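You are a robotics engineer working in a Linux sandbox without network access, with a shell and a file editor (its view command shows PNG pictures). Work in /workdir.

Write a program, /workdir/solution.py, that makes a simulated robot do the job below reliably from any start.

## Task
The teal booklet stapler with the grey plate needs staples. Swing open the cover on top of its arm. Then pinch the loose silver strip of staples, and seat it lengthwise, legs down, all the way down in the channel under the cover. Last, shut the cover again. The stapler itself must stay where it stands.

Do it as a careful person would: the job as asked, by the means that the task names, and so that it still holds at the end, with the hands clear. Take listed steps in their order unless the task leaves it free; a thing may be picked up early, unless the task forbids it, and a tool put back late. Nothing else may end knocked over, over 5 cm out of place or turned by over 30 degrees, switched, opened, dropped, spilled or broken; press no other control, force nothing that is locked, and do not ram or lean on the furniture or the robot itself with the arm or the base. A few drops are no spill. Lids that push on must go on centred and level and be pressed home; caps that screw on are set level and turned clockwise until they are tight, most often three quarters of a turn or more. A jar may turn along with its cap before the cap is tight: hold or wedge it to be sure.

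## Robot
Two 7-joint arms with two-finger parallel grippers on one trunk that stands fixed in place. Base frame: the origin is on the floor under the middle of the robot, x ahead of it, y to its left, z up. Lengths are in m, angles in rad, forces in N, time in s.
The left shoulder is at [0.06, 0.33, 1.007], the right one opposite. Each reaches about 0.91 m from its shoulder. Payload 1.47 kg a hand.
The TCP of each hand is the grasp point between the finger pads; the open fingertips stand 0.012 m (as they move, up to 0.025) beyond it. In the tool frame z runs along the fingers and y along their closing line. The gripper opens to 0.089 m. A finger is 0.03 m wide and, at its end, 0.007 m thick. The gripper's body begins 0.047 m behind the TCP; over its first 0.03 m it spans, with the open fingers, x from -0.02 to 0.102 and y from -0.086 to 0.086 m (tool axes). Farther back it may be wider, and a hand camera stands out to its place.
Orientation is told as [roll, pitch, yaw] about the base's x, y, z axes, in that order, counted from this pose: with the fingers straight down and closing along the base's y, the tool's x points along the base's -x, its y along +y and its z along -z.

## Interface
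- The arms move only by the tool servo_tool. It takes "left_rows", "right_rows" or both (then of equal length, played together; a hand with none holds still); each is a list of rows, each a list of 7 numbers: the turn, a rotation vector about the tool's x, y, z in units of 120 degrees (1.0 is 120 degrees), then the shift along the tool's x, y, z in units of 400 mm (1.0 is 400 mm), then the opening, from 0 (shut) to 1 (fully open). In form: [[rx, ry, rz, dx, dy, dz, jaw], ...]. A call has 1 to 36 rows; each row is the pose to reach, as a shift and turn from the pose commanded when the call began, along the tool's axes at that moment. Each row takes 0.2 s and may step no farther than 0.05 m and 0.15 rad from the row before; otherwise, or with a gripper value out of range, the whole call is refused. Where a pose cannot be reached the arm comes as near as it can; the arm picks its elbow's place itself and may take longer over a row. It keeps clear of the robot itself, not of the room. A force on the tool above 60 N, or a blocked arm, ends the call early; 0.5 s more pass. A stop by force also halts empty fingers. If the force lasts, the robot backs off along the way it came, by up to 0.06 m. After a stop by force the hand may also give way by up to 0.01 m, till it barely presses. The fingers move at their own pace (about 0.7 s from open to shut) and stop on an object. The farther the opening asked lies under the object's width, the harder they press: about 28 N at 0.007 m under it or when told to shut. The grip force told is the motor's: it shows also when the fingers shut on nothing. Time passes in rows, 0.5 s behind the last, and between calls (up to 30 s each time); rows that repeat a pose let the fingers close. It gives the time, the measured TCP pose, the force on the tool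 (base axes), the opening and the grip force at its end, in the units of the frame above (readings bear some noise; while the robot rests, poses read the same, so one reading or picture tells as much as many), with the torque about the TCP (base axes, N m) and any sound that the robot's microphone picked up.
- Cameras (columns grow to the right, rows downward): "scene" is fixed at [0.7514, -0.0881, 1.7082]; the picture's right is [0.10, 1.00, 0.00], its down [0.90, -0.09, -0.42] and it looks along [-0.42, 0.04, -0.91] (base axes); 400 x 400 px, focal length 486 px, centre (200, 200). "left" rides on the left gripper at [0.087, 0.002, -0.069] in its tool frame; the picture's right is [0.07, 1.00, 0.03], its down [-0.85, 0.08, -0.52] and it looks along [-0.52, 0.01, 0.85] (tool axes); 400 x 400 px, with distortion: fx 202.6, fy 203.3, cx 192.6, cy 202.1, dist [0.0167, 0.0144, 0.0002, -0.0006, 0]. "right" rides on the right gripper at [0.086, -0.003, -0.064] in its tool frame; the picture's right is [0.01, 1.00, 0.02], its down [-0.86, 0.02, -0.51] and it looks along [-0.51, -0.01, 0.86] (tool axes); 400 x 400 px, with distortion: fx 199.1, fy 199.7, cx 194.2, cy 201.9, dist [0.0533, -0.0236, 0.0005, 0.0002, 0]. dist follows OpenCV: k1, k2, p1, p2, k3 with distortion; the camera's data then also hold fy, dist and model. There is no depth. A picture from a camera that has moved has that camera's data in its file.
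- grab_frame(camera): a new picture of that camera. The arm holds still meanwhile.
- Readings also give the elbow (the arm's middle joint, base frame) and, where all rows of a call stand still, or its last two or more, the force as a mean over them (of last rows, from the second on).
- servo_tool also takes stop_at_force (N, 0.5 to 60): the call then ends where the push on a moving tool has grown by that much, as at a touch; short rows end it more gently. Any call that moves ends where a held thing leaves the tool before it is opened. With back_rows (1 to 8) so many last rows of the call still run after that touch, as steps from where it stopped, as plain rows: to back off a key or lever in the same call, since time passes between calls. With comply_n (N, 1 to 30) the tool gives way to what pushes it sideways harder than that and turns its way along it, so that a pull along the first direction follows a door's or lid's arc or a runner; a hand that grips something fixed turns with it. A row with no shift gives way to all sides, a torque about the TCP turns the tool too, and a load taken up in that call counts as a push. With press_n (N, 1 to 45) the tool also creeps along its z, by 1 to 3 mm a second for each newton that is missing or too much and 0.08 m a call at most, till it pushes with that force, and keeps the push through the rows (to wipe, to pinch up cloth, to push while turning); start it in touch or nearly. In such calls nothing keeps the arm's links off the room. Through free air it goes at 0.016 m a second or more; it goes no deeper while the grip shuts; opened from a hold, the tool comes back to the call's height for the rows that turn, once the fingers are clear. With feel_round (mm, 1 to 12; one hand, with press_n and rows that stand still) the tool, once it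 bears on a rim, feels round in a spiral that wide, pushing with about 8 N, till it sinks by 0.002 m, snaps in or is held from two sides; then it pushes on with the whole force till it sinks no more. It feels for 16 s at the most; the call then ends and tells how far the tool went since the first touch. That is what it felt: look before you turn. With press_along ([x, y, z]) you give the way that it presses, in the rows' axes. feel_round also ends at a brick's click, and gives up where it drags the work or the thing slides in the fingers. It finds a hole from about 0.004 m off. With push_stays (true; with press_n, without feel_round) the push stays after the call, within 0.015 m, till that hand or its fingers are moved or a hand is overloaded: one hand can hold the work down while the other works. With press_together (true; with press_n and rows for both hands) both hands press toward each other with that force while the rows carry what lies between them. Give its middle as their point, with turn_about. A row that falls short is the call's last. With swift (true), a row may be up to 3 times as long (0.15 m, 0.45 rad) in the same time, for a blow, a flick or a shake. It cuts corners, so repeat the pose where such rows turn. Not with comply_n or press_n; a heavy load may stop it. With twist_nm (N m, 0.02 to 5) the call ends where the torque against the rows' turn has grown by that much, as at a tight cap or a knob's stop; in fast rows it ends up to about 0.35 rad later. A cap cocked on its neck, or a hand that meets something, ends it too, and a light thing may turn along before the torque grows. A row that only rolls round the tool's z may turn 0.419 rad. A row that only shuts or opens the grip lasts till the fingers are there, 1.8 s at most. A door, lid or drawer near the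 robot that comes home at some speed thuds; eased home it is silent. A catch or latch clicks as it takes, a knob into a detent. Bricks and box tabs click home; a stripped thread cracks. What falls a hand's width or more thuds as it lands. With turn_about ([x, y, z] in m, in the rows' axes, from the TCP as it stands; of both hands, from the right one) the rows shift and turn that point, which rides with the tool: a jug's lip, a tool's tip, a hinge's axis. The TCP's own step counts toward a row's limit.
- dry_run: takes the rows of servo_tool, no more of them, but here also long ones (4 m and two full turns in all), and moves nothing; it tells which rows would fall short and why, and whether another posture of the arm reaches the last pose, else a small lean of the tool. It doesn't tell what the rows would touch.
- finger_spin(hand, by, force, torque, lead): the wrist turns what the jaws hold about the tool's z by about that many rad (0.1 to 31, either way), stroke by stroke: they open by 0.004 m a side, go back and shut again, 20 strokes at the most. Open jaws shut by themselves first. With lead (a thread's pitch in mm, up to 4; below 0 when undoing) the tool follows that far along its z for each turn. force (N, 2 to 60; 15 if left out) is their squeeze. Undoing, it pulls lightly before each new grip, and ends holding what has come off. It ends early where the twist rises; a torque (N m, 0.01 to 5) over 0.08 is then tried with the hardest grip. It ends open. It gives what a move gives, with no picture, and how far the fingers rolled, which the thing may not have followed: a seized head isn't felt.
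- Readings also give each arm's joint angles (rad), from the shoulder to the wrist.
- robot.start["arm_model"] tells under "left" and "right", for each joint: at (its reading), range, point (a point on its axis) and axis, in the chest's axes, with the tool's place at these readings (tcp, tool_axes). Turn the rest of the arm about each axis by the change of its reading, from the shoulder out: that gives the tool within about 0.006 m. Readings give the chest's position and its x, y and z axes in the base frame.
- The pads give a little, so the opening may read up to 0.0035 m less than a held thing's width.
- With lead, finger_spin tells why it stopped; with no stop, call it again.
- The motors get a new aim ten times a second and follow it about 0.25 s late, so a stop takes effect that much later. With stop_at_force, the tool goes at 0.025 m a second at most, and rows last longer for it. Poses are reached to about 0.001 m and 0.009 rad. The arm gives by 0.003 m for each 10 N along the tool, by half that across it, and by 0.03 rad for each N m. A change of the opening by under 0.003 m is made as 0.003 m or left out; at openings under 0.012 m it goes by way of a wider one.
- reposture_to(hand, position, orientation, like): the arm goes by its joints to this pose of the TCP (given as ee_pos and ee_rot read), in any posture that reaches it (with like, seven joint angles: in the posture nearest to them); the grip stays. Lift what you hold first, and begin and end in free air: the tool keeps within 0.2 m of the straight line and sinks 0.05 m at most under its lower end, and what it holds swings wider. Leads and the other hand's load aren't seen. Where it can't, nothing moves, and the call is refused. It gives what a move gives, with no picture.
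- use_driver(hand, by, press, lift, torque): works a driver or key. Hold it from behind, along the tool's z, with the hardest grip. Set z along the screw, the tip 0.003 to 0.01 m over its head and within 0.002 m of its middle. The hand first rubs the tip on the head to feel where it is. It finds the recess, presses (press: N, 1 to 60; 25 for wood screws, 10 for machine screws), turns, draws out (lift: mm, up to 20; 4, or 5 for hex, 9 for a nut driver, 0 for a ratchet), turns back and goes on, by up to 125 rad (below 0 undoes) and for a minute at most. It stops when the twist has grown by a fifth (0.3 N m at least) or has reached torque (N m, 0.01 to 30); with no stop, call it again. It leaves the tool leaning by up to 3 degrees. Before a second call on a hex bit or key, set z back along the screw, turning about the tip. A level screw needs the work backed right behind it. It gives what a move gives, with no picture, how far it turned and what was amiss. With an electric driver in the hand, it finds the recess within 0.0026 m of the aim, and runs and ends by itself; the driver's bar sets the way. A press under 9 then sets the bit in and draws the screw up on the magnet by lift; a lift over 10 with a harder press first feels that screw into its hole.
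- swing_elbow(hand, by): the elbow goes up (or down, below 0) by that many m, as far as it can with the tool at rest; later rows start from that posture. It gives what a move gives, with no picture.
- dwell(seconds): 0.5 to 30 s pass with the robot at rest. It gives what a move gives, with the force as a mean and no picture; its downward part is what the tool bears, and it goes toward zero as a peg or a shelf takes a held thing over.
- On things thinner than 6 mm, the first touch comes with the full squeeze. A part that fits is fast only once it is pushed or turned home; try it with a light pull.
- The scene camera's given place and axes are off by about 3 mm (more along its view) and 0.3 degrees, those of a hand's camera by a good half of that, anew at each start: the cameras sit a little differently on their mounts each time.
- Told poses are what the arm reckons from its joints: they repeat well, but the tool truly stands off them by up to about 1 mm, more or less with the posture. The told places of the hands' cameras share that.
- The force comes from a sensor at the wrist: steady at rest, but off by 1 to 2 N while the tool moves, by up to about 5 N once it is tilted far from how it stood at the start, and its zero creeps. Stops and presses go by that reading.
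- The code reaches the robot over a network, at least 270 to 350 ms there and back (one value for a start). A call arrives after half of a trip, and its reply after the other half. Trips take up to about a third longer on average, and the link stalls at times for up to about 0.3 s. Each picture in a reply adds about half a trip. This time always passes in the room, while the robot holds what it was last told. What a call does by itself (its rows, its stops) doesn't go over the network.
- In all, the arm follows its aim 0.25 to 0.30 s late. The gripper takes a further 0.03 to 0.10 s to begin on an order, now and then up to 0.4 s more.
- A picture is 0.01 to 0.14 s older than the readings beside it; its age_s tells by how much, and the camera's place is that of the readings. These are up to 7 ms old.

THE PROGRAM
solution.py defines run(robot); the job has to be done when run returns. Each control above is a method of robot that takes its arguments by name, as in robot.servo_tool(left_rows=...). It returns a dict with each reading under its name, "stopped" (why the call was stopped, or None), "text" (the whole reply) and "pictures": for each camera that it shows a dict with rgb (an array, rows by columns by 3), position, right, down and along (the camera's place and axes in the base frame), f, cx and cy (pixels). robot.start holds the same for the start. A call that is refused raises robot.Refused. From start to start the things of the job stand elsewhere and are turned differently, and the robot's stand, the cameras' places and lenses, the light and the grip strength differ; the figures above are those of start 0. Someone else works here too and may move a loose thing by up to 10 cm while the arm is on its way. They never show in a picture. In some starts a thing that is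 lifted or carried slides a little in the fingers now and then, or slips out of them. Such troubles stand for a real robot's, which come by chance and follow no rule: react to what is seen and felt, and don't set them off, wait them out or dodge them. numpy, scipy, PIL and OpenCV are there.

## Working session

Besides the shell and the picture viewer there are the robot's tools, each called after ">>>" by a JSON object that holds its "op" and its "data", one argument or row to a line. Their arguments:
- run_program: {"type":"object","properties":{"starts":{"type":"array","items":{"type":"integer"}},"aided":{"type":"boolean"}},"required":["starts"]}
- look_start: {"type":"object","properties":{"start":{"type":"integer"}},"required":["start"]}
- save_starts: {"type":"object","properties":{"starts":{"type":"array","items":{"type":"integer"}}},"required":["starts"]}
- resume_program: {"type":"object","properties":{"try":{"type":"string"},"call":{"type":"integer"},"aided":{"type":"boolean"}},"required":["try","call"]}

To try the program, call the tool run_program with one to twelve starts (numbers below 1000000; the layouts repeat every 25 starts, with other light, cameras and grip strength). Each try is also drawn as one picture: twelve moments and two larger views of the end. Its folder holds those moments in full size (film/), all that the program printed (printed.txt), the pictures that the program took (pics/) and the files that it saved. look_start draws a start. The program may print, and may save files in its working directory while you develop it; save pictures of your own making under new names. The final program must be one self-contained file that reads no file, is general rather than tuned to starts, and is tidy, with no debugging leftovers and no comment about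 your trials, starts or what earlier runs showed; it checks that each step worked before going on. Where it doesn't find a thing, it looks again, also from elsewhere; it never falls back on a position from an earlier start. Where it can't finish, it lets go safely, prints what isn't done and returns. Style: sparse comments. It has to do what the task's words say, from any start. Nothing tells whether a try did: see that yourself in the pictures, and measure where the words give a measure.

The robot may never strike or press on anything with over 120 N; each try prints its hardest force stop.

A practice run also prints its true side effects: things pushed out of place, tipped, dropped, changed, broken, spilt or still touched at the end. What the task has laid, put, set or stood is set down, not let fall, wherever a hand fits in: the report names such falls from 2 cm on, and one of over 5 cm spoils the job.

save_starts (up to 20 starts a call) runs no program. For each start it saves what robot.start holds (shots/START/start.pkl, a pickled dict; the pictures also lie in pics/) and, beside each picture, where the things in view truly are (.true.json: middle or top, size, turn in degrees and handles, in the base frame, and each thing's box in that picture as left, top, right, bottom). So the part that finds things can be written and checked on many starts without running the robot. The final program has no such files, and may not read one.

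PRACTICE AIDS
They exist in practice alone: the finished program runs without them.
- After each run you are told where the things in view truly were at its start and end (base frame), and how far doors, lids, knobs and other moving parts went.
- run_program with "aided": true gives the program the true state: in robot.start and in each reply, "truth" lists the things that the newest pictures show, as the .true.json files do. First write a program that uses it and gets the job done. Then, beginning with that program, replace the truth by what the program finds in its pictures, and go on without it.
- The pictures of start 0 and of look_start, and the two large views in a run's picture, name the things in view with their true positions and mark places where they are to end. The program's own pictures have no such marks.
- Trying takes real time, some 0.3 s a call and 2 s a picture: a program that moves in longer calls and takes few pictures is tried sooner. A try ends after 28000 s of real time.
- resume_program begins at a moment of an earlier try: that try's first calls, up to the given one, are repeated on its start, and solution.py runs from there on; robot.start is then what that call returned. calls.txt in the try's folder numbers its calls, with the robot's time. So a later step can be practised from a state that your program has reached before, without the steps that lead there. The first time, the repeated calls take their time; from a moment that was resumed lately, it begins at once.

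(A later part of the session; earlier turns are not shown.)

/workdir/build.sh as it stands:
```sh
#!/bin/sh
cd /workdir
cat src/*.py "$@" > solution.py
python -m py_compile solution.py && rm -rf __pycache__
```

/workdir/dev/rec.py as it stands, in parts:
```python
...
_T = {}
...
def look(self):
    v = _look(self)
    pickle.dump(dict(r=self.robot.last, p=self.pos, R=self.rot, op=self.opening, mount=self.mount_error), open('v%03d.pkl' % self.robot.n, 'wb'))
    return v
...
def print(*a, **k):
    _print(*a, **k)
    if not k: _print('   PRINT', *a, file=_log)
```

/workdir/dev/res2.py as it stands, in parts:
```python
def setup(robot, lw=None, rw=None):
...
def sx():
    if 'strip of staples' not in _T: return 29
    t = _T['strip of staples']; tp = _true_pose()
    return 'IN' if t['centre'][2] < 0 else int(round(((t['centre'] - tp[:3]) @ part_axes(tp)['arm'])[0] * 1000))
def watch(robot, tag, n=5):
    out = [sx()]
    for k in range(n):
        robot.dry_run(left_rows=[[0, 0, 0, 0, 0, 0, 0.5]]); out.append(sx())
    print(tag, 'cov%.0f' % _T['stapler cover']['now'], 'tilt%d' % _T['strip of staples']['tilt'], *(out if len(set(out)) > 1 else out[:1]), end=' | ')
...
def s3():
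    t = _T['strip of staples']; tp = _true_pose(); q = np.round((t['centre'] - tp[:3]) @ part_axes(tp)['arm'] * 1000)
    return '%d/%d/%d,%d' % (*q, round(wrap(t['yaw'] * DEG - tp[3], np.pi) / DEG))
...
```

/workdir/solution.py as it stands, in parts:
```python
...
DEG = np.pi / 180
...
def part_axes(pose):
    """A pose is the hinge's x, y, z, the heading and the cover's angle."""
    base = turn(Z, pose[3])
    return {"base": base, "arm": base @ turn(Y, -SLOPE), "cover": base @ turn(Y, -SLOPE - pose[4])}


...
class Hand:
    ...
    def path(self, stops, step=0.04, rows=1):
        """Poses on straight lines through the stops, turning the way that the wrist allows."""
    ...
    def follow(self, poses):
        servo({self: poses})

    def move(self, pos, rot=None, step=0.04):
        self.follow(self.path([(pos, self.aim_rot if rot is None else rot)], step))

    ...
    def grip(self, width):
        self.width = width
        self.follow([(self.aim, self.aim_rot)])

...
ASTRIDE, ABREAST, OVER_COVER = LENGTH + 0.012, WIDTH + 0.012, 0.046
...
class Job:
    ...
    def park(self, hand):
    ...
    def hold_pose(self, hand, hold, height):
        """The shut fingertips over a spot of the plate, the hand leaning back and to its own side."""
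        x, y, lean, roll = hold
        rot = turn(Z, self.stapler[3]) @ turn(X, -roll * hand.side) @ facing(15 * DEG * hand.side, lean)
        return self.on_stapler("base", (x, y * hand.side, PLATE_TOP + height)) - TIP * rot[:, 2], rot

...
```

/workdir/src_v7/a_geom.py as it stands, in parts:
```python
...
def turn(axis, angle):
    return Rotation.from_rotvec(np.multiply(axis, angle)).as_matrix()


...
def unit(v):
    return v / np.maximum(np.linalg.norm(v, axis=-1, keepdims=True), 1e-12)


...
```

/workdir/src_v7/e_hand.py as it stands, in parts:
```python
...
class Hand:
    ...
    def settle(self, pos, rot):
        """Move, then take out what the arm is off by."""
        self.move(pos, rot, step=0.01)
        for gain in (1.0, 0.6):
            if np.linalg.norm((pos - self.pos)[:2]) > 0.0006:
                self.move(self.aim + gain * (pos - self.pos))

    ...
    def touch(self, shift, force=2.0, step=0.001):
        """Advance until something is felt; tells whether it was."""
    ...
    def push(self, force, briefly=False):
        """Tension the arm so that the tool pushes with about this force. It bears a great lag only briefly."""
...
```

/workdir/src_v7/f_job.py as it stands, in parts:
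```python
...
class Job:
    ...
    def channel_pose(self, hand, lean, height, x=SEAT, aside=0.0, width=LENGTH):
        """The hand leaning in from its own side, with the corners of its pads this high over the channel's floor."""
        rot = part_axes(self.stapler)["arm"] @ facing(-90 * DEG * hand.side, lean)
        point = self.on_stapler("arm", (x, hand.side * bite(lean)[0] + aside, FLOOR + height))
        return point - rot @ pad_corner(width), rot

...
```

```bash
cd /workdir; for d in $(grep -l -e "swift=True" runs/*/solution.py); do echo "== $d"; head -c 600 $(dirname $d)/printed.txt; echo; done; for d in runs/07[1-9]_* runs/08[2456]_*; do echo "== $d"; head -c 500 $d/printed.txt; echo; done
```

```text
== runs/068_start3/solution.py
114/0/-6,1
pre [0.9 0.4 0. ] [-0.3 -0.1  0.7] cov80.3 arm-0.0 114 | 157.1
go cov2.5 arm-0.0 29 | 
== runs/085_start12/solution.py
gap [0. 0. 0.] [-3.6  3.2 39.8] 10.6
[ 0.1 -0.3 -0.4] arm -0.0 cov 2.6 30/0/-14,-4 []
 cov3 tilt11 30 | 
== runs/071_start20
down f37 cov97 tilt12 102 | open 0.0196 102/0/-7,0 cov99 tilt13 102 | d7.8 cov99 tilt13 102 | d7.3 cov99 tilt13 102 | d6.8 cov99 tilt13 102 | d6.4 cov99 tilt13 102 | d6.2 cov99 tilt13 102 | d5.7 cov99 tilt13 102 | d4.6 cov99 tilt13 102 | d4.6 cov99 tilt13 102 | d3.9 cov99 tilt13 103 | d3.7 cov99 tilt13 103 | d3.2 cov99 tilt13 102 | d3.2 cov99 tilt13 102 | d3.1 cov99 tilt13 103 | d3.0 cov99 tilt13 103 | d2.9 cov99 tilt13 103 | d2.7 cov99 tilt13 102 | d2.6 cov99 tilt12 103 | d2.5 cov99 tilt12 103 
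== runs/072_start0
down f34 cov98 tilt12 99 | open 0.0191 100/1/-8,0 cov98 tilt12 100 | d6.6 cov98 tilt13 100 | d6.5 cov98 tilt13 100 | d5.6 cov98 tilt13 100 | d5.3 cov98 tilt13 101 | d4.6 cov98 tilt13 101 | d4.3 cov98 tilt14 101 | d3.6 cov98 tilt14 100 | d3.2 cov98 tilt14 100 | d3.1 cov98 tilt13 100 | d2.7 cov98 tilt13 100 | d2.5 cov98 tilt13 100 | d2.4 cov98 tilt13 100 | d2.3 cov98 tilt13 100 | d2.4 cov98 tilt13 101 | d1.9 cov98 tilt13 100 | d1.6 cov98 tilt13 100 | d1.6 cov98 tilt13 100 | d1.5 cov98 tilt12 100 |
== runs/073_start20
open 0.0181 78/0/-16,5 f26 cov97 tilt10 78 | a0.4 cov97 tilt11 78 | a-0.0 cov98 tilt11 78 | a-0.0 cov98 tilt11 78 | a-0.0 cov98 tilt11 78 | a-0.0 cov98 tilt11 78 | a-0.0 cov98 tilt11 78 | a-0.0 cov98 tilt11 79 | a-0.0 cov98 tilt11 79 | a-0.0 cov98 tilt11 79 | a-0.0 cov98 tilt11 79 | 
== runs/074_start0
open 0.0183 81/-3/-18,1 f29 cov98 tilt8 81 | a1.9 cov98 tilt9 81 | a0.9 cov98 tilt10 82 | a0.1 cov98 tilt11 83 | a-0.0 cov98 tilt11 83 | a-0.0 cov98 tilt11 82 | a-0.0 cov98 tilt11 82 | a-0.0 cov98 tilt11 82 | a-0.0 cov98 tilt11 82 | a-0.0 cov98 tilt11 82 | a-0.0 cov98 tilt11 82 | 
== runs/075_start5
open 0.0180 58/-1/-15,-3 f25 cov95 tilt10 58 | a0.6 cov95 tilt10 58 | a-0.0 cov95 tilt11 58 | a-0.0 cov95 tilt11 58 | a-0.0 cov95 tilt11 58 | a-0.0 cov95 tilt11 47 29 29 29 | 
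== runs/076_start5
114/0/-6,0
pinned 0.0000 71/1/-15,-2 f3 cov96 tilt11 71 | dragged 86/0/-15,-2 f[-1.   0.   1.1] cov96 tilt11 86 | f0.2 cov96 tilt11 86 | f0.2 cov96 tilt11 86 | f0.3 cov96 tilt11 86 | f-0.0 cov96 tilt11 86 | f0.1 cov96 tilt11 86 | f0.2 cov96 tilt11 86 | f0.2 cov96 tilt11 86 | f0.2 cov96 tilt11 86 | f0.3 cov96 tilt11 86 | 86/0/-15,-2
86/0/-15,-2

== runs/077_start12
114/0/-5,0
pinned 0.0000 56/0/-14,-5 f5 cov98 tilt11 56 | dragged 94/1/-14,-3 f[-0.4  0.4  1.1] cov98 tilt11 94 | f0.4 cov98 tilt11 93 94 94 94 | f0.1 cov98 tilt11 29 | 29/2/-14,0
29/2/-14,0

== runs/078_start12
115/-1/-5,0
pinned 0.0000 34/-1/-15,0 f4 cov98 tilt11 34 | 34/-1/-15,0
29/-2/-14,0

== runs/079_start17
115/1/-5,1
pinned 0.0000 53/0/-13,0 f4 cov98 tilt11 53 54 54 54 | dragged 54/1/-14,0 f[-2.2  0.   3.8] cov98 tilt11 54 | lifted 30/0/-14,0 f[-0.2  0.3 -0.2] cov98 tilt11 30 | 30/0/-14,0
30/0/-14,0

== runs/082_start12
table 0.5
corner [-0.   0.1  2.1] 0.0519 [ 0.9 -0.3  2. ]
90/0/-1,0
down 90/-2/-15,0 [0.7 0.2 0. ]
open 86/-1/-15,0 cov98 tilt11 86 | pushed 92/-1/-14,1 cov98 tilt11 92 | back 88/-1/-14,1 cov98 tilt11 88 | 
== runs/084_start5
table 0.1
corner [-0.2 -0.4  1.4] 0.0518 [-0.8  0.9 -0.8]
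90/0/-1,0
down 90/-1/-14,0 [-1.   1.  -0.3]
open 90/-1/-14,0 cov95 tilt11 90 | pushed 92/-1/-14,-1 cov95 tilt11 92 | back 92/-1/-14,-1 cov95 tilt11 92 | 
== runs/085_start12
gap [0. 0. 0.] [-3.6  3.2 39.8] 10.6
[ 0.1 -0.3 -0.4] arm -0.0 cov 2.6 30/0/-14,-4 []
 cov3 tilt11 30 | 
== runs/086_start7
{'stopped': None, 'text': 'every row is in reach', 'every row is in reach': '', 'truth': [{'name': 'stapler cover', 'centre': [0.58, -0.116, 0.854], 'handles': [[0.655, -0.112, 0.868]], 'moves': 'turns', 'axis': [0.06, -1.0, 0.0], 'pivot': [0.503, -0.12, 0.838], 'now': -0.0, 'shut_open': [0.0, 100.0]}, {'name': 'strip of staples', 'centre': [0.805, -0.081, 0.793], 'size': [0.052, 0.013, 0.006], 'yaw': 126.0, 'tilt': 0, 'foot_top_z': [0.79, 0.796]}, {'name': 'stapler magazine', 'top': [0.589, -0.
```

```bash
cd /workdir; for s in 624 626 627 628 630 635; do echo "== $s"; wc -l runs/140_start$s/calls.txt; done; tail -45 runs/140_start624/calls.txt; grep -n "lay_in" runs/136_start704/log.txt | cut -c1-220
```

```text
== 624
137 runs/140_start624/calls.txt
== 626
135 runs/140_start626/calls.txt
== 627
137 runs/140_start627/calls.txt
== 628
130 runs/140_start628/calls.txt
== 630
133 runs/140_start630/calls.txt
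== 635
130 runs/140_start635/calls.txt
93 148.7 s grab_frame
94 150.8 s servo_tool
95 151.8 s servo_tool
96 156.7 s servo_tool
97 157.9 s servo_tool
98 158.9 s servo_tool
99 160.6 s servo_tool
100 162.8 s servo_tool
101 164.4 s swing_elbow
102 164.7 s dry_run
103 167.6 s servo_tool
104 167.8 s dry_run
105 170.7 s servo_tool
106 171.0 s dry_run
107 173.8 s servo_tool
108 174.1 s dry_run
109 177.3 s servo_tool
110 179.1 s swing_elbow
111 179.4 s dry_run
112 181.6 s servo_tool
113 183.5 s servo_tool
114 190.9 s servo_tool
115 192.3 s servo_tool
116 192.6 s dry_run
117 194.1 s servo_tool
118 196.5 s servo_tool
119 198.5 s servo_tool
120 200.3 s servo_tool
121 202.2 s servo_tool
122 204.0 s servo_tool
123 205.8 s servo_tool
124 207.9 s servo_tool
125 211.1 s servo_tool
126 214.3 s servo_tool
127 217.6 s servo_tool
128 221.0 s servo_tool
129 228.7 s servo_tool
130 231.4 s servo_tool
131 233.4 s servo_tool
132 233.7 s dry_run
133 236.6 s servo_tool
134 236.8 s dry_run
135 239.8 s servo_tool
136 240.1 s dry_run
137 241.7 s servo_tool
147:124 t217.6 seat_strip/carry/lay_in/travel dry_run cov96 strip[578 165 832] yaw-148 tilt0
148:125 t219.3 seat_strip/carry/lay_in/travel l2 p[576.3 166.3 912.5] f[-0.1 -0.5 -0.1] op0.0521 q-1,6,13,128,50,30,-87 cov96 strip[578 165 886] yaw-148 tilt0
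149:126 t219.3 seat_strip/carry/lay_in/travel dry_run cov96 strip[578 165 887] yaw-148 tilt0
150:127 t222.6 seat_strip/carry/lay_in/travel l10 p[668.2 -10.9 994.1] f[-0.2 -0.6  0.1] op0.0521 q15,24,14,96,17,29,-53 cov96 strip[673 -11 969] yaw-154 tilt9
151:128 t222.6 seat_strip/carry/lay_in/travel dry_run cov96 strip[673 -11 968] yaw-154 tilt9
152:129 t224.6 seat_strip/carry/lay_in/travel l4 p[680.6 -36.4 913.9] f[-0.2 -0.6  0.6] op0.0521 q17,34,15,95,15,19,-54 cov96 strip[686 -36 888] yaw-155 tilt11
154:130 t225.9 seat_strip/carry/lay_in/grip l1 p[680.6 -36.1 913.6] f[-0.1 -0.7  0.3] op0.0640 q17,34,15,95,15,19,-54 cov96 strip[655  73 816] yaw96 tilt90
155:131 t227.1 seat_strip/carry/lay_in/grip l1 p[680.6 -36.  913.7] f[-0.3 -0.6  0.1] op0.0472 q17,34,15,95,15,19,-54 cov96 strip[655  73 816] yaw96 tilt90
157:132 t227.1 seat_strip/carry/lay_in/lay_in/travel dry_run cov96 strip[655  73 816] yaw96 tilt90
158:133 t229.6 seat_strip/carry/lay_in/lay_in/travel l6 p[ 591.4 -115.5  911.5] f[-0.4 -0.6  0.2] op0.0472 q10,34,31,97,17,27,-76 cov96 strip[655  73 816] yaw96 tilt90
160:134 t229.6 seat_strip/carry/lay_in/lay_in grab_frame cov96 strip[655  73 816] yaw96 tilt90
395:326 t595.6 seat_strip/carry/lay_in/lay_in/travel dry_run cov97 strip[729 132 833] yaw149 tilt0
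396:327 t598.9 seat_strip/carry/lay_in/lay_in/travel l10 p[688.   59.4 932.5] f[-0.5  0.   0.1] op0.0521 q37,30,-10,93,-34,39,67 cov97 strip[690  61 906] yaw105 tilt3
397:328 t598.9 seat_strip/carry/lay_in/lay_in/travel dry_run cov97 strip[690  61 907] yaw105 tilt3
398:329 t602.4 seat_strip/carry/lay_in/lay_in/travel l10 p[630.8 -43.9 932.6] f[-0.3 -0.6  0.6] op0.0521 q11,26,23,106,-21,15,-3 cov97 strip[635 -43 907] yaw42 tilt8
399:330 t602.4 seat_strip/carry/lay_in/lay_in/travel dry_run cov97 strip[635 -43 907] yaw42 tilt8
400:331 t605.2 seat_strip/carry/lay_in/lay_in/travel l8 p[ 590.6 -115.3  913.1] f[-0.3 -0.1  0.7] op0.0521 q-8,44,53,97,-17,27,-54 cov97 strip@[97  2 13] yaw-2 tilt11
402:332 t605.2 seat_strip/carry/lay_in/lay_in grab_frame cov97 strip@[97  3 12] yaw-2 tilt11
404:333 t606.9 seat_strip/carry/lay_in/lay_in/settle l1 p[ 592.7 -116.4  903.9] f[-0.2 -0.2  0.5] op0.0521 q-7,45,52,96,-17,26,-54 cov97 strip@[98  1  2] yaw-2 tilt11
405:334 t611.7 seat_strip/carry/lay_in/lay_in/touch l23 p[ 595.7 -116.4  887.8] f[-0.5 -0.1  1.2] op0.0521 q-6,47,51,96,-18,25,-54 cov97 strip@[ 98   1 -14] yaw-2 tilt11 ## stopped in row 19 (left hand): the force on the
407:335 t613.0 seat_strip/carry/lay_in/lay_in/grip l1 p[ 595.7 -116.4  887.7] f[-0.3 -0.4  0.5] op0.0640 q-6,47,51,96,-18,25,-54 cov97 strip@[ 92   1 -14] yaw-2 tilt11
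408:336 t614.1 seat_strip/carry/lay_in/lay_in l1 p[ 595.6 -116.3  888.7] f[-0.4 -0.5  0.5] op0.0640 q-6,47,51,96,-18,25,-54 cov97 strip@[ 91   1 -14] yaw-2 tilt11
409:337 t615.5 seat_strip/carry/lay_in/lay_in l3 p[ 592.6 -116.7  888.9] f[-0.3 -0.4  0.7] op0.0640 q-6,47,51,97,-18,24,-54 cov97 strip@[ 87   1 -14] yaw-2 tilt11
410:338 t617.6 seat_strip/carry/lay_in/lay_in l6 p[ 587.  -116.   917.7] f[-0.1 -0.3  0.5] op0.0640 q-8,43,54,97,-16,27,-54 cov97 strip@[ 29   2 -14] yaw0 tilt11
```

```bash
cd /workdir; for s in 140_start624 140_start626 140_start627 140_start628 140_start630 140_start635 140_start632 137_start615 137_start618; do echo "== $s"; n=$(grep grab_frame runs/$s/calls.txt | tail -1 | cut -d' ' -f1); sed -n "${n},$((n+10))p" runs/$s/calls.txt | tr '\n' ';'; echo; done; cat src/a_geom.py | head -60
```

```text
== 140_start624
93 148.7 s grab_frame;94 150.8 s servo_tool;95 151.8 s servo_tool;96 156.7 s servo_tool;97 157.9 s servo_tool;98 158.9 s servo_tool;99 160.6 s servo_tool;100 162.8 s servo_tool;101 164.4 s swing_elbow;102 164.7 s dry_run;103 167.6 s servo_tool;
== 140_start626
97 155.0 s grab_frame;98 156.4 s servo_tool;99 157.4 s servo_tool;100 158.5 s servo_tool;101 163.0 s servo_tool;102 164.3 s servo_tool;103 165.3 s servo_tool;104 166.8 s servo_tool;105 169.1 s servo_tool;106 169.4 s dry_run;107 172.3 s servo_tool;
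== 140_start627
99 160.9 s grab_frame;100 162.2 s servo_tool;101 167.2 s servo_tool;102 168.5 s servo_tool;103 169.7 s servo_tool;104 171.1 s servo_tool;105 173.4 s servo_tool;106 173.8 s dry_run;107 176.8 s servo_tool;108 177.1 s dry_run;109 180.1 s servo_tool;
== 140_start628
99 157.0 s grab_frame;100 158.4 s servo_tool;101 163.3 s servo_tool;102 164.5 s servo_tool;103 165.6 s servo_tool;104 167.1 s servo_tool;105 169.4 s servo_tool;106 169.8 s dry_run;107 172.8 s servo_tool;108 173.2 s dry_run;109 176.0 s servo_tool;
== 140_start630
95 157.7 s grab_frame;96 159.1 s servo_tool;97 160.2 s servo_tool;98 161.4 s servo_tool;99 165.9 s servo_tool;100 167.3 s servo_tool;101 168.4 s servo_tool;102 169.9 s servo_tool;103 172.2 s servo_tool;104 173.5 s swing_elbow;105 173.9 s dry_run;
== 140_start635
96 159.4 s grab_frame;97 160.8 s servo_tool;98 165.1 s servo_tool;99 166.3 s servo_tool;100 167.4 s servo_tool;101 169.1 s servo_tool;102 171.4 s servo_tool;103 171.8 s dry_run;104 174.7 s servo_tool;105 175.0 s dry_run;106 177.9 s servo_tool;
== 140_start632
102 171.2 s grab_frame;103 172.7 s servo_tool;104 173.8 s servo_tool;105 174.9 s servo_tool;106 179.9 s servo_tool;107 181.2 s servo_tool;108 182.4 s servo_tool;109 183.9 s servo_tool;110 186.2 s servo_tool;111 186.6 s dry_run;112 189.8 s servo_tool;
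== 137_start615
96 151.5 s grab_frame;97 152.8 s servo_tool;98 154.0 s servo_tool;99 155.1 s servo_tool;100 159.8 s servo_tool;101 161.0 s servo_tool;102 162.1 s servo_tool;103 163.6 s servo_tool;104 165.9 s servo_tool;105 166.3 s dry_run;106 169.1 s servo_tool;
== 137_start618
152 254.2 s grab_frame;153 255.5 s servo_tool;154 260.3 s servo_tool;155 261.5 s servo_tool;156 262.6 s servo_tool;157 264.0 s servo_tool;158 266.3 s servo_tool;159 266.6 s dry_run;160 269.5 s servo_tool;161 269.8 s dry_run;162 272.7 s servo_tool;
"""Load the teal booklet stapler: open its cover, seat the strip of staples, shut the cover."""
import collections
import contextlib
import copy
import itertools

import cv2
import numpy as np
from scipy import ndimage, optimize, spatial
from scipy.spatial.transform import Rotation

X, Y, Z = np.eye(3)
DEG = np.pi / 180


# ---------------------------------------------------------------- geometry and pictures

def turn(axis, angle):
    return Rotation.from_rotvec(np.multiply(axis, angle)).as_matrix()


def wrap(angle, period=2 * np.pi):
    return (angle + period / 2) % period - period / 2


def unit(v):
    return v / np.maximum(np.linalg.norm(v, axis=-1, keepdims=True), 1e-12)


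def corners(low, high):
    return np.array(list(itertools.product(*zip(low, high))), float)


def tip_length(opening):
    """How far the fingertips stand beyond the TCP."""
    return np.interp(opening, [0.025, 0.045, 0.06, 0.072, 0.089], [0.0255, 0.0242, 0.0216, 0.0186, 0.0125])


def sample(image, uv):
    """Bilinear lookup, zero outside the picture."""
    flat = uv.reshape(-1, 2).astype(np.float32)
    count = len(flat)
    padded = np.pad(flat, ((0, 1024 - count % 1024), (0, 0))).reshape(-1, 1024, 2)
    values = cv2.remap(image, padded, None, cv2.INTER_LINEAR)
    return values.reshape(-1, *image.shape[2:])[:count].reshape(*uv.shape[:-1], *image.shape[2:])


def chroma(rgb):
    logs = np.log(rgb + 6.0)
    return logs - logs.mean(-1, keepdims=True)


class View:
    """A picture of a hand's camera, with the fingers masked out."""

    def __init__(self, picture, hand):
        self.hand = hand.name
        self.rgb = np.asarray(picture["rgb"], np.float32)
        self.tcp, self.tool, self.opening = hand.pos, hand.rot, hand.opening
        self.origin = np.array(picture["position"], float) + hand.rot @ hand.mount_error
```

```bash
cd /workdir; cp solution.py dev/final_v7.py; cat > dev/y1.py <<'EOF'
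def dry(robot):
    robot.dry_run(left_rows=[[0, 0, 0, 0, 0, 0, 0.5]]); return sx()
def run(robot):
    robot, job = setup(robot); H = job.low; H.width = 0.047; H.look()
    ex, ey, n = part_axes(job.stapler)['arm'].T
    print(s3(), end=' '); H.grip(ASTRIDE); print(s3(), end=' '); H.move(H.aim + 0.0012 * n); print(s3(), H.force)
    p = H.aim
    for k, step in enumerate([0.0005, 0.002, 0.004, 0.008] * 4):
        H.move(p + 0.008 * ex, step=step); a = sx(); H.move(p, step=0.002); b = dry(robot)
        print('%g:%s>%s' % (step * 1000, a, b), end=' ')
        if b > a - 3: break
    H.move(p + 0.008 * ex, step=0.004) if b <= a - 3 else None
    H.move(H.aim + 0.02 * n); t0 = robot.t; watch(robot, 'lifted', 6)
    if sx() > 50:
        W = H.mate; W.width = 0.0
        job.park(H)
        hold = (0.178, 0.04, 0.0, 15 * DEG)
        W.follow(W.path([job.hold_pose(W, hold, h) for h in (0.2, 0.006)], step=0.03)); watch(robot, 'near', 2)
        for k in range(30):
            W.move(W.aim - 0.0005 * Z, step=0.00015); print('%.1f/%s' % (W.force[2], sx()), end=' ')
            if sx() < 50 or W.force[2] > 5: break
EOF
./build.sh dev/rec.py dev/res2.py dev/y1.py
```

```text
(no output)
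```

>>> {"op": "resume_program", "data": {
  "try": "140_start624",
  "call": 96,
  "aided": true
}}

```text
start 624: the program ran to its end; ended at 191 s after 33 calls; force stops 0; side effects: none; picture: runs/141_start624/film.png
truly, at the start (base frame, m): stapler cover middle [0.594, -0.101, 0.874], turned to 13.4 degrees (shut 0.0, open 100.0); strip of staples middle [0.674, 0.276, 0.795], turned 81.0 degrees; stapler magazine top [0.61, -0.102, 0.839], turned 90.0 degrees; stapler arm middle [0.61, -0.102, 0.839], turned to -0.0 degrees (shut 0.0, open 11.0)
truly, at the end (base frame, m): stapler cover middle [0.504, -0.102, 0.915], turned to 94.0 degrees (shut 0.0, open 100.0); strip of staples middle [0.556, -0.1, 0.832], turned 0.0 degrees; stapler magazine top [0.612, -0.102, 0.839], turned 90.0 degrees; stapler arm middle [0.612, -0.102, 0.839], turned to -0.0 degrees (shut 0.0, open 11.0); booklet stapler middle [0.643, -0.102, 0.823], turned 90.0 degrees; tag punch middle [0.812, -0.253, 0.817], turned -89.0 degrees; tag punch lever middle [0.849, -0.253, 0.853], turned to -0.0 degrees (shut 0.0, open 22.0); pencil middle [0.906, 0.014, 0.796], turned -12.0 degrees; pencil middle [0.888, 0.094, 0.796], turned -4.0 degrees; pencil middle [0.92, 0.062, 0.796], turned 0.0 degrees; treat pouch middle [0.816, 0.193, 0.797]
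truly, parts that move: stapler cover turns from 0 (shut) to 100 (open) degrees: 13.4 at the start, 12.9 to 94 on the way, 94 at the end; stapler arm turns from 0 (shut) to 11 (open) degrees: -0 at the start, -0 to -0 on the way, -0 at the end; tag punch lever turns from 0 (shut) to 22 (open) degrees: -0 at the start, -0 to -0 on the way, -0 at the end; embosser lever turns from 0 (shut) to 20 (open) degrees: -0 at the start, -0 to -0 on the way, -0 at the end; bag sealer time dial turns from -90 (shut) to 90 (open) degrees: -90 at the start, -90 to -90 on the way, -90 at the end; label printer print button slides from 0 (shut) to 2 (open) mm: -0 at the start, -0 to -0 on the way, -0 at the end
98/2/-14,1 92/2/-14,1 92/2/-14,0 [-0.7  0.  -0.2]
0.5:98>83 2:89>81 4:84>71 8:75>66 0.5:70>60 2:63>38 4:29>29 lifted cov94 tilt11 29 |
```

```bash
cd /workdir; cut -c1-200 runs/141_start624/log.txt; ls runs/141_start624 runs/141_start624/pics
```

```text
1 t0.0  grab_frame cov94 strip@[ 98   2 -14] yaw1 tilt11
2 t0.0  grab_frame cov94 strip@[ 98   2 -14] yaw1 tilt11
3 t0.0  grab_frame cov94 strip@[ 98   2 -14] yaw1 tilt11
4 t159.2 grip l1 p[616.9 -97.4 870.5] f[-0.7  0.1  0. ] op0.0640 q-5,47,47,96,-12,23,-59 cov94 strip@[ 92   2 -14] yaw1 tilt11
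5 t160.2  l1 p[616.8 -97.4 871.8] f[-0.7  0.  -0.2] op0.0640 q-5,47,47,96,-12,23,-59 cov94 strip@[ 92   2 -14] yaw0 tilt11
   PRINT 92/2/-14,0 [-0.7  0.  -0.2]
6 t164.3  l16 p[623.9 -97.4 873.1] f[-2.3  0.1  0.1] op0.0640 q-4,48,47,94,-12,24,-60 cov94 strip@[ 98   2 -14] yaw0 tilt11
7 t165.9  l4 p[616.9 -97.4 872.1] f[-0.2 -0.1  0.9] op0.0640 q-5,47,47,95,-12,23,-59 cov94 strip@[ 83   2 -14] yaw0 tilt11
8 t165.9  dry_run cov94 strip@[ 83   2 -14] yaw0 tilt11
9 t167.8  l4 p[624.6 -97.3 873.3] f[-2.2  0.5  1.5] op0.0643 q-4,48,47,93,-12,24,-60 cov94 strip@[ 89   2 -14] yaw0 tilt11
10 t169.4  l4 p[616.4 -98.  871.7] f[-0.5 -0.5  1.2] op0.0640 q-5,47,47,96,-12,23,-59 cov94 strip@[ 81   1 -14] yaw0 tilt11
11 t169.4  dry_run cov94 strip@[ 81   2 -15] yaw0 tilt11
12 t171.0  l2 p[623.9 -97.1 873.1] f[-1.   0.   0.3] op0.0643 q-4,48,47,94,-12,24,-60 cov94 strip@[ 84   2 -14] yaw0 tilt11
13 t172.6  l4 p[617.  -97.8 871.8] f[-0.4 -0.2  0.9] op0.0640 q-5,47,47,95,-12,23,-59 cov94 strip@[ 71   1 -14] yaw0 tilt11
14 t172.6  dry_run cov94 strip@[ 71   1 -14] yaw0 tilt11
15 t173.9  l1 p[624.4 -97.4 873. ] f[-1.1 -0.4  0.5] op0.0643 q-4,48,47,93,-12,24,-60 cov94 strip@[ 75   3 -15] yaw0 tilt11
16 t175.6  l4 p[616.5 -97.3 871.8] f[-0.7 -0.4  0.5] op0.0640 q-5,47,47,96,-12,23,-59 cov94 strip@[ 66   2 -14] yaw0 tilt11
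17 t175.6  dry_run cov94 strip@[ 66   3 -14] yaw0 tilt11
18 t179.9  l16 p[624.1 -97.6 873.2] f[-1.5 -0.2  0.5] op0.0643 q-4,48,47,93,-12,24,-60 cov94 strip@[ 70   2 -15] yaw0 tilt11
19 t181.5  l4 p[617.3 -97.2 871.9] f[-0.3 -0.5  1.6] op0.0640 q-5,47,47,95,-12,23,-59 cov94 strip@[ 60   2 -14] yaw0 tilt11
20 t181.5  dry_run cov94 strip@[ 60   2 -14] yaw0 tilt11
21 t183.4  l4 p[624.1 -97.5 873.2] f[-1.2  0.1  0.4] op0.0643 q-4,48,47,93,-12,24,-60 cov94 strip@[ 63   2 -14] yaw0 tilt11
22 t185.1  l4 p[617.2 -97.5 872. ] f[-0.5 -0.5  0.8] op0.0640 q-5,47,47,95,-12,23,-59 cov94 strip@[ 38   2 -15] yaw0 tilt11
23 t185.1  dry_run cov94 strip@[ 38   2 -15] yaw0 tilt11
24 t186.6  l2 p[624.4 -97.1 872.7] f[-0.8 -0.2  0.3] op0.0640 q-4,48,47,93,-12,24,-60 cov94 strip@[ 29   2 -14] yaw0 tilt11
25 t188.2  l4 p[616.3 -97.3 871.7] f[-0.6 -0.4 -0.2] op0.0640 q-5,47,47,96,-12,23,-59 cov94 strip@[ 29   2 -14] yaw0 tilt11
26 t188.2  dry_run cov94 strip@[ 29   2 -14] yaw0 tilt11
27 t189.5  l1 p[612.2 -96.8 890.6] f[-0.5 -0.4 -0.2] op0.0640 q-6,45,48,96,-11,24,-59 cov94 strip@[ 29   2 -14] yaw0 tilt11
28 t189.5  dry_run cov94 strip@[ 29   2 -14] yaw0 tilt11
29 t189.5  dry_run cov94 strip@[ 29   2 -14] yaw0 tilt11
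30 t189.5  dry_run cov94 strip@[ 29   2 -14] yaw0 tilt11
31 t189.5  dry_run cov94 strip@[ 29   2 -14] yaw0 tilt11
32 t189.5  dry_run cov94 strip@[ 29   2 -14] yaw0 tilt11
33 t189.5  dry_run cov94 strip@[ 29   2 -14] yaw0 tilt11
runs/141_start624:
calls.txt
film
film.png
log.txt
pics
printed.txt
solution.py
v001.pkl
v003.pkl

runs/141_start624/pics:
120_left.json
120_left.png
121_scene.json
121_scene.png
122_left.json
122_left.png
```

```bash
cd /workdir; sed -i 's/H.move(H.aim + 0.0012 \* n)/H.move(H.aim + 0.0024 * H.rot[:, 2])/' dev/y1.py; ./build.sh dev/rec.py dev/res2.py dev/y1.py; cmp dev/final_v7.py <(cat src/*.py) && echo "final kept"
```

```text
final kept
```

>>> {"op": "resume_program", "data": {
  "try": "140_start624",
  "call": 96,
  "aided": true
}}

```text
start 624: the program ran to its end; ended at 227 s after 61 calls; force stops 0; side effects: none; picture: runs/142_start624/film.png
truly, at the start (base frame, m): stapler cover middle [0.594, -0.101, 0.874], turned to 13.4 degrees (shut 0.0, open 100.0); strip of staples middle [0.674, 0.276, 0.795], turned 81.0 degrees; stapler magazine top [0.61, -0.102, 0.839], turned 90.0 degrees; stapler arm middle [0.61, -0.102, 0.839], turned to -0.0 degrees (shut 0.0, open 11.0)
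truly, at the end (base frame, m): stapler cover middle [0.503, -0.101, 0.915], turned to 94.3 degrees (shut 0.0, open 100.0); strip of staples middle [0.556, -0.101, 0.832], turned 0.0 degrees; stapler magazine top [0.612, -0.101, 0.839], turned 90.0 degrees; stapler arm middle [0.612, -0.101, 0.839], turned to -0.0 degrees (shut 0.0, open 11.0); booklet stapler middle [0.643, -0.101, 0.823], turned 90.0 degrees; tag punch middle [0.812, -0.253, 0.817], turned -89.0 degrees; tag punch lever middle [0.849, -0.253, 0.853], turned to -0.0 degrees (shut 0.0, open 22.0); pencil middle [0.906, 0.014, 0.796], turned -12.0 degrees; pencil middle [0.888, 0.094, 0.796], turned -4.0 degrees; pencil middle [0.92, 0.062, 0.796], turned 0.0 degrees; treat pouch middle [0.816, 0.193, 0.797]
truly, parts that move: stapler cover turns from 0 (shut) to 100 (open) degrees: 13.4 at the start, 13.4 to 94.3 on the way, 94.3 at the end; stapler arm turns from 0 (shut) to 11 (open) degrees: -0 at the start, -0 to -0 on the way, -0 at the end; tag punch lever turns from 0 (shut) to 22 (open) degrees: -0 at the start, -0 to -0 on the way, -0 at the end
98/2/-14,1 92/2/-14,1 92/1/-14,-1 [-0.8 -0.1  0. ]
0.5:98>91 2:98>91 4:98>90 8:99>91 0.5:98>91 2:99>91 4:99>91 8:97>90 0.5:98>90 2:98>90 4:97>90 8:97>90 0.5:97>90 2:98>90 4:97>90 8:98>90 lifted cov94 tilt11 38 29 29 29 29 29 29 |
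```

```bash
cd /workdir; cat > dev/y2.py <<'EOF'
def arm(): return _T['stapler arm']['now']
def run(robot):
    robot, job = setup(robot); H = job.low; H.width = 0.047; H.look(); W = H.mate
    ex, ey, n = part_axes(job.stapler)['arm'].T
    H.move(H.aim + 0.002 * n); H.move(H.aim - 0.032 * ex, step=0.005)
    W.width = 0.0
    W.follow(W.path([job.channel_pose(W, 35 * DEG, h, 0.134, width=0.0) for h in (0.25, 0.02)], step=0.03))
    W.settle(*job.channel_pose(W, 35 * DEG, 0.015, 0.134, width=0.0)); W.tare = W.force
    W.touch(-0.02 * n)
    for f in (8, 16, 22, 26, 28, 30, 32):
        if arm() < 4.5: W.push(-f * Z)
    print('dip', arm(), W.force)
    R = turn(ey, arm() * DEG); c = job.stapler[:3]
    H.move(c + R @ (H.aim - c) + 0.002 * n, R @ H.aim_rot, step=0.002); H.tare = H.force; H.move(H.aim - 0.0045 * n, step=0.001); print(s3(), H.force); H.grip(0.062); print(s3())
    H.move(H.aim + 0.015 * n, step=0.005); H.move(H.aim - 0.05 * H.rot[:, 2]); H.look(); print(s3(), arm(), W.force)
    x0 = sx(); d = unit(W.pos - W.aim)
    for k in range(70):
        W.move(W.aim + 0.0008 * d, step=0.0002)
        print('%.1f/%s/%.0f' % (arm(), sx(), W.force[2]), end=' ')
        if sx() < x0 - 5 or W.force[2] < 1: break
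    print(s3())
EOF
./build.sh dev/rec.py dev/res2.py dev/y2.py
```

```text
(no output)
```

>>> {"op": "resume_program", "data": {
  "try": "140_start624",
  "call": 96,
  "aided": true
}}

```text
start 624: the program ran to its end; ended at 213 s after 31 calls; force stops 0; side effects: stapler arm is still touched; picture: runs/143_start624/film.png
truly, at the start (base frame, m): stapler cover middle [0.594, -0.101, 0.874], turned to 13.4 degrees (shut 0.0, open 100.0); strip of staples middle [0.674, 0.276, 0.795], turned 81.0 degrees; stapler magazine top [0.61, -0.102, 0.839], turned 90.0 degrees; stapler arm middle [0.61, -0.102, 0.839], turned to -0.0 degrees (shut 0.0, open 11.0)
truly, at the end (base frame, m): stapler cover middle [0.503, -0.103, 0.918], turned to 94.0 degrees (shut 0.0, open 100.0); strip of staples middle [0.573, -0.1, 0.833], turned 1.0 degrees; stapler magazine top [0.606, -0.102, 0.834], turned 90.0 degrees; stapler arm middle [0.606, -0.102, 0.834], turned to 4.1 degrees (shut 0.0, open 11.0); booklet stapler middle [0.636, -0.102, 0.823], turned 90.0 degrees; tag punch middle [0.812, -0.253, 0.817], turned -89.0 degrees; tag punch lever middle [0.849, -0.253, 0.853], turned to -0.0 degrees (shut 0.0, open 22.0); pencil middle [0.906, 0.014, 0.796], turned -12.0 degrees; pencil middle [0.888, 0.094, 0.796], turned -4.0 degrees; pencil middle [0.92, 0.062, 0.796], turned 0.0 degrees; treat pouch middle [0.816, 0.193, 0.797]; treat pouch middle [0.961, 0.195, 0.797]
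truly, parts that move: stapler cover turns from 0 (shut) to 100 (open) degrees: 13.4 at the start, 13.4 to 94 on the way, 94 at the end; stapler arm turns from 0 (shut) to 11 (open) degrees: -0 at the start, -0 to 5.8 on the way, 4.1 at the end; tag punch lever turns from 0 (shut) to 22 (open) degrees: -0 at the start, -0 to -0 on the way, -0 at the end
dip 5.3 [ 3.5  2.3 26. ]
67/3/-19,1 [-2.1 -1.3  6. ]
63/3/-20,1
64/3/-21,1 5.8 [-0.2  1.5 25.9]
5.8/64/26 5.7/64/25 5.5/64/24 5.5/64/24 5.2/64/23 5.0/64/23 4.8/64/22 4.7/64/22 4.4/64/21 4.2/65/21 4.1/56/20 56/2/-18,0
```

>>> {"op": "resume_program", "data": {
  "try": "140_start626",
  "call": 101,
  "aided": true
}}

```text
start 626: the program ran to its end; ended at 246 s after 48 calls; force stops 0; side effects: stapler arm is still touched; picture: runs/144_start626/film.png
truly, at the start (base frame, m): stapler cover middle [0.515, -0.012, 0.879], turned to 15.4 degrees (shut 0.0, open 100.0); strip of staples middle [0.581, 0.221, 0.798], turned -114.0 degrees; stapler magazine top [0.532, -0.012, 0.843], turned 91.0 degrees; book middle [0.581, -0.261, 0.897], turned 30.0 degrees; stapler arm middle [0.532, -0.012, 0.842], turned to -0.0 degrees (shut 0.0, open 11.0)
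truly, at the end (base frame, m): stapler cover middle [0.417, -0.012, 0.916], turned to 99.7 degrees (shut 0.0, open 100.0); strip of staples middle [0.487, -0.01, 0.837], turned -179.0 degrees; stapler magazine top [0.533, -0.011, 0.843], turned 91.0 degrees; stapler arm middle [0.533, -0.011, 0.842], turned to -0.0 degrees (shut 0.0, open 11.0); booklet stapler middle [0.564, -0.01, 0.826], turned 91.0 degrees; book middle [0.581, -0.261, 0.897], turned 30.0 degrees; pencil middle [0.822, 0.046, 0.799], turned 3.0 degrees; pencil middle [0.809, 0.101, 0.799], turned 6.0 degrees; tag punch lever middle [0.858, -0.138, 0.856], turned to -0.0 degrees (shut 0.0, open 22.0); tag punch middle [0.837, -0.169, 0.82], turned -35.0 degrees; pencil middle [0.875, 0.158, 0.799], turned -15.0 degrees; treat pouch middle [0.79, 0.258, 0.8]; bottle of craft paint middle [0.616, 0.378, 0.843], turned -78.0 degrees
truly, parts that move: stapler cover turns from 0 (shut) to 100 (open) degrees: 15.4 at the start, 15 to 99.7 on the way, 99.7 at the end; stapler arm turns from 0 (shut) to 11 (open) degrees: -0 at the start, -0 to 5.5 on the way, -0 at the end; embosser lever turns from 0 (shut) to 20 (open) degrees: -0 at the start, -0 to -0 on the way, -0 at the end; postal scale tare button slides from 0 (shut) to 2 (open) mm: -0 at the start, -0 to -0 on the way, -0 at the end; tag punch lever turns from 0 (shut) to 22 (open) degrees: -0 at the start, -0 to -0 on the way, -0 at the end
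dip 4.8 [ 5.5  3.1 18.3]
66/1/-19,0 [-1.8 -0.3  3.3]
65/1/-20,0
65/1/-20,0 5.5 [ 0.7  1.7 18.4]
5.5/65/18 5.2/65/17 5.2/65/17 4.9/65/17 4.7/66/16 4.6/66/16 4.5/66/16 4.4/65/16 4.0/65/15 3.9/65/15 3.9/65/15 3.6/65/14 3.6/65/14 3.3/65/13 3.1/65/13 3.2/65/13 3.0/65/12 2.8/66/12 2.4/66/11 2.4/66/11 2.1/66/11 1.9/66/11 1.5/66/10 1.2/65/10 1.2/65/9 0.8/66/9 0.6/67/8 0.6/67/8 -0.0/44/7 44/1/-14,1
```

>>> {"op": "resume_program", "data": {
  "try": "140_start627",
  "call": 101,
  "aided": true
}}

```text
start 627: the program ran to its end; ended at 241 s after 40 calls; force stops 0; side effects: stapler arm is still touched; picture: runs/145_start627/film.png
truly, at the start (base frame, m): stapler cover middle [0.574, -0.035, 0.883], turned to 17.4 degrees (shut 0.0, open 100.0); strip of staples middle [0.562, 0.23, 0.8], turned -40.0 degrees; stapler magazine top [0.592, -0.032, 0.844], turned 98.0 degrees; stapler arm middle [0.592, -0.032, 0.843], turned to -0.0 degrees (shut 0.0, open 11.0); bottle of craft paint middle [0.64, -0.235, 0.847], turned -174.0 degrees
truly, at the end (base frame, m): stapler cover middle [0.478, -0.045, 0.919], turned to 100.0 degrees (shut 0.0, open 100.0); strip of staples middle [0.56, -0.033, 0.84], turned -173.0 degrees; stapler magazine top [0.591, -0.03, 0.842], turned 97.0 degrees; stapler arm middle [0.591, -0.03, 0.841], turned to 1.9 degrees (shut 0.0, open 11.0); booklet stapler middle [0.621, -0.027, 0.828], turned 97.0 degrees; tag punch middle [0.803, -0.149, 0.822], turned -59.0 degrees; pencil middle [0.83, 0.102, 0.8], turned -9.0 degrees; pencil middle [0.857, 0.146, 0.8], turned 6.0 degrees; pencil middle [0.815, 0.197, 0.8], turned -8.0 degrees; treat pouch middle [0.786, 0.316, 0.801]; blank mug middle [0.63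, 0.416, 0.844], turned 1.0 degrees
truly, parts that move: stapler cover turns from 0 (shut) to 100 (open) degrees: 17.4 at the start, 16.9 to 100 on the way, 100 at the end; stapler arm turns from 0 (shut) to 11 (open) degrees: -0 at the start, -0 to 5.3 on the way, 1.9 at the end; postal scale tare button slides from 0 (shut) to 2 (open) mm: -0 at the start, -0 to -0 on the way, -0 at the end; tag punch lever turns from 0 (shut) to 22 (open) degrees: -0 at the start, -0 to -0 on the way, -0 at the end; embosser lever turns from 0 (shut) to 20 (open) degrees: -0 at the start, -0 to -0 on the way, -0 at the end
dip 5.0 [ 3.9  0.8 22.5]
66/1/-16,0 [-0.7 -0.7  5.8]
64/1/-21,0
65/0/-21,0 5.3 [ 1.8  0.2 22.5]
5.2/65/22 5.1/65/21 5.0/65/21 4.7/65/20 4.6/65/20 4.3/65/19 4.2/65/19 4.2/65/19 3.9/64/18 3.8/64/18 3.5/65/17 3.5/65/17 3.3/65/16 3.3/65/16 3.1/65/16 2.7/66/16 2.6/66/15 2.4/67/15 2.3/66/15 1.9/57/14 57/1/-16,0
```

```bash
cd /workdir; ./build.sh; cmp solution.py dev/final_v7.py && cmp solution.py runs/140_start624/solution.py && echo "identical to the tested final"
```

```text
identical to the tested final
```

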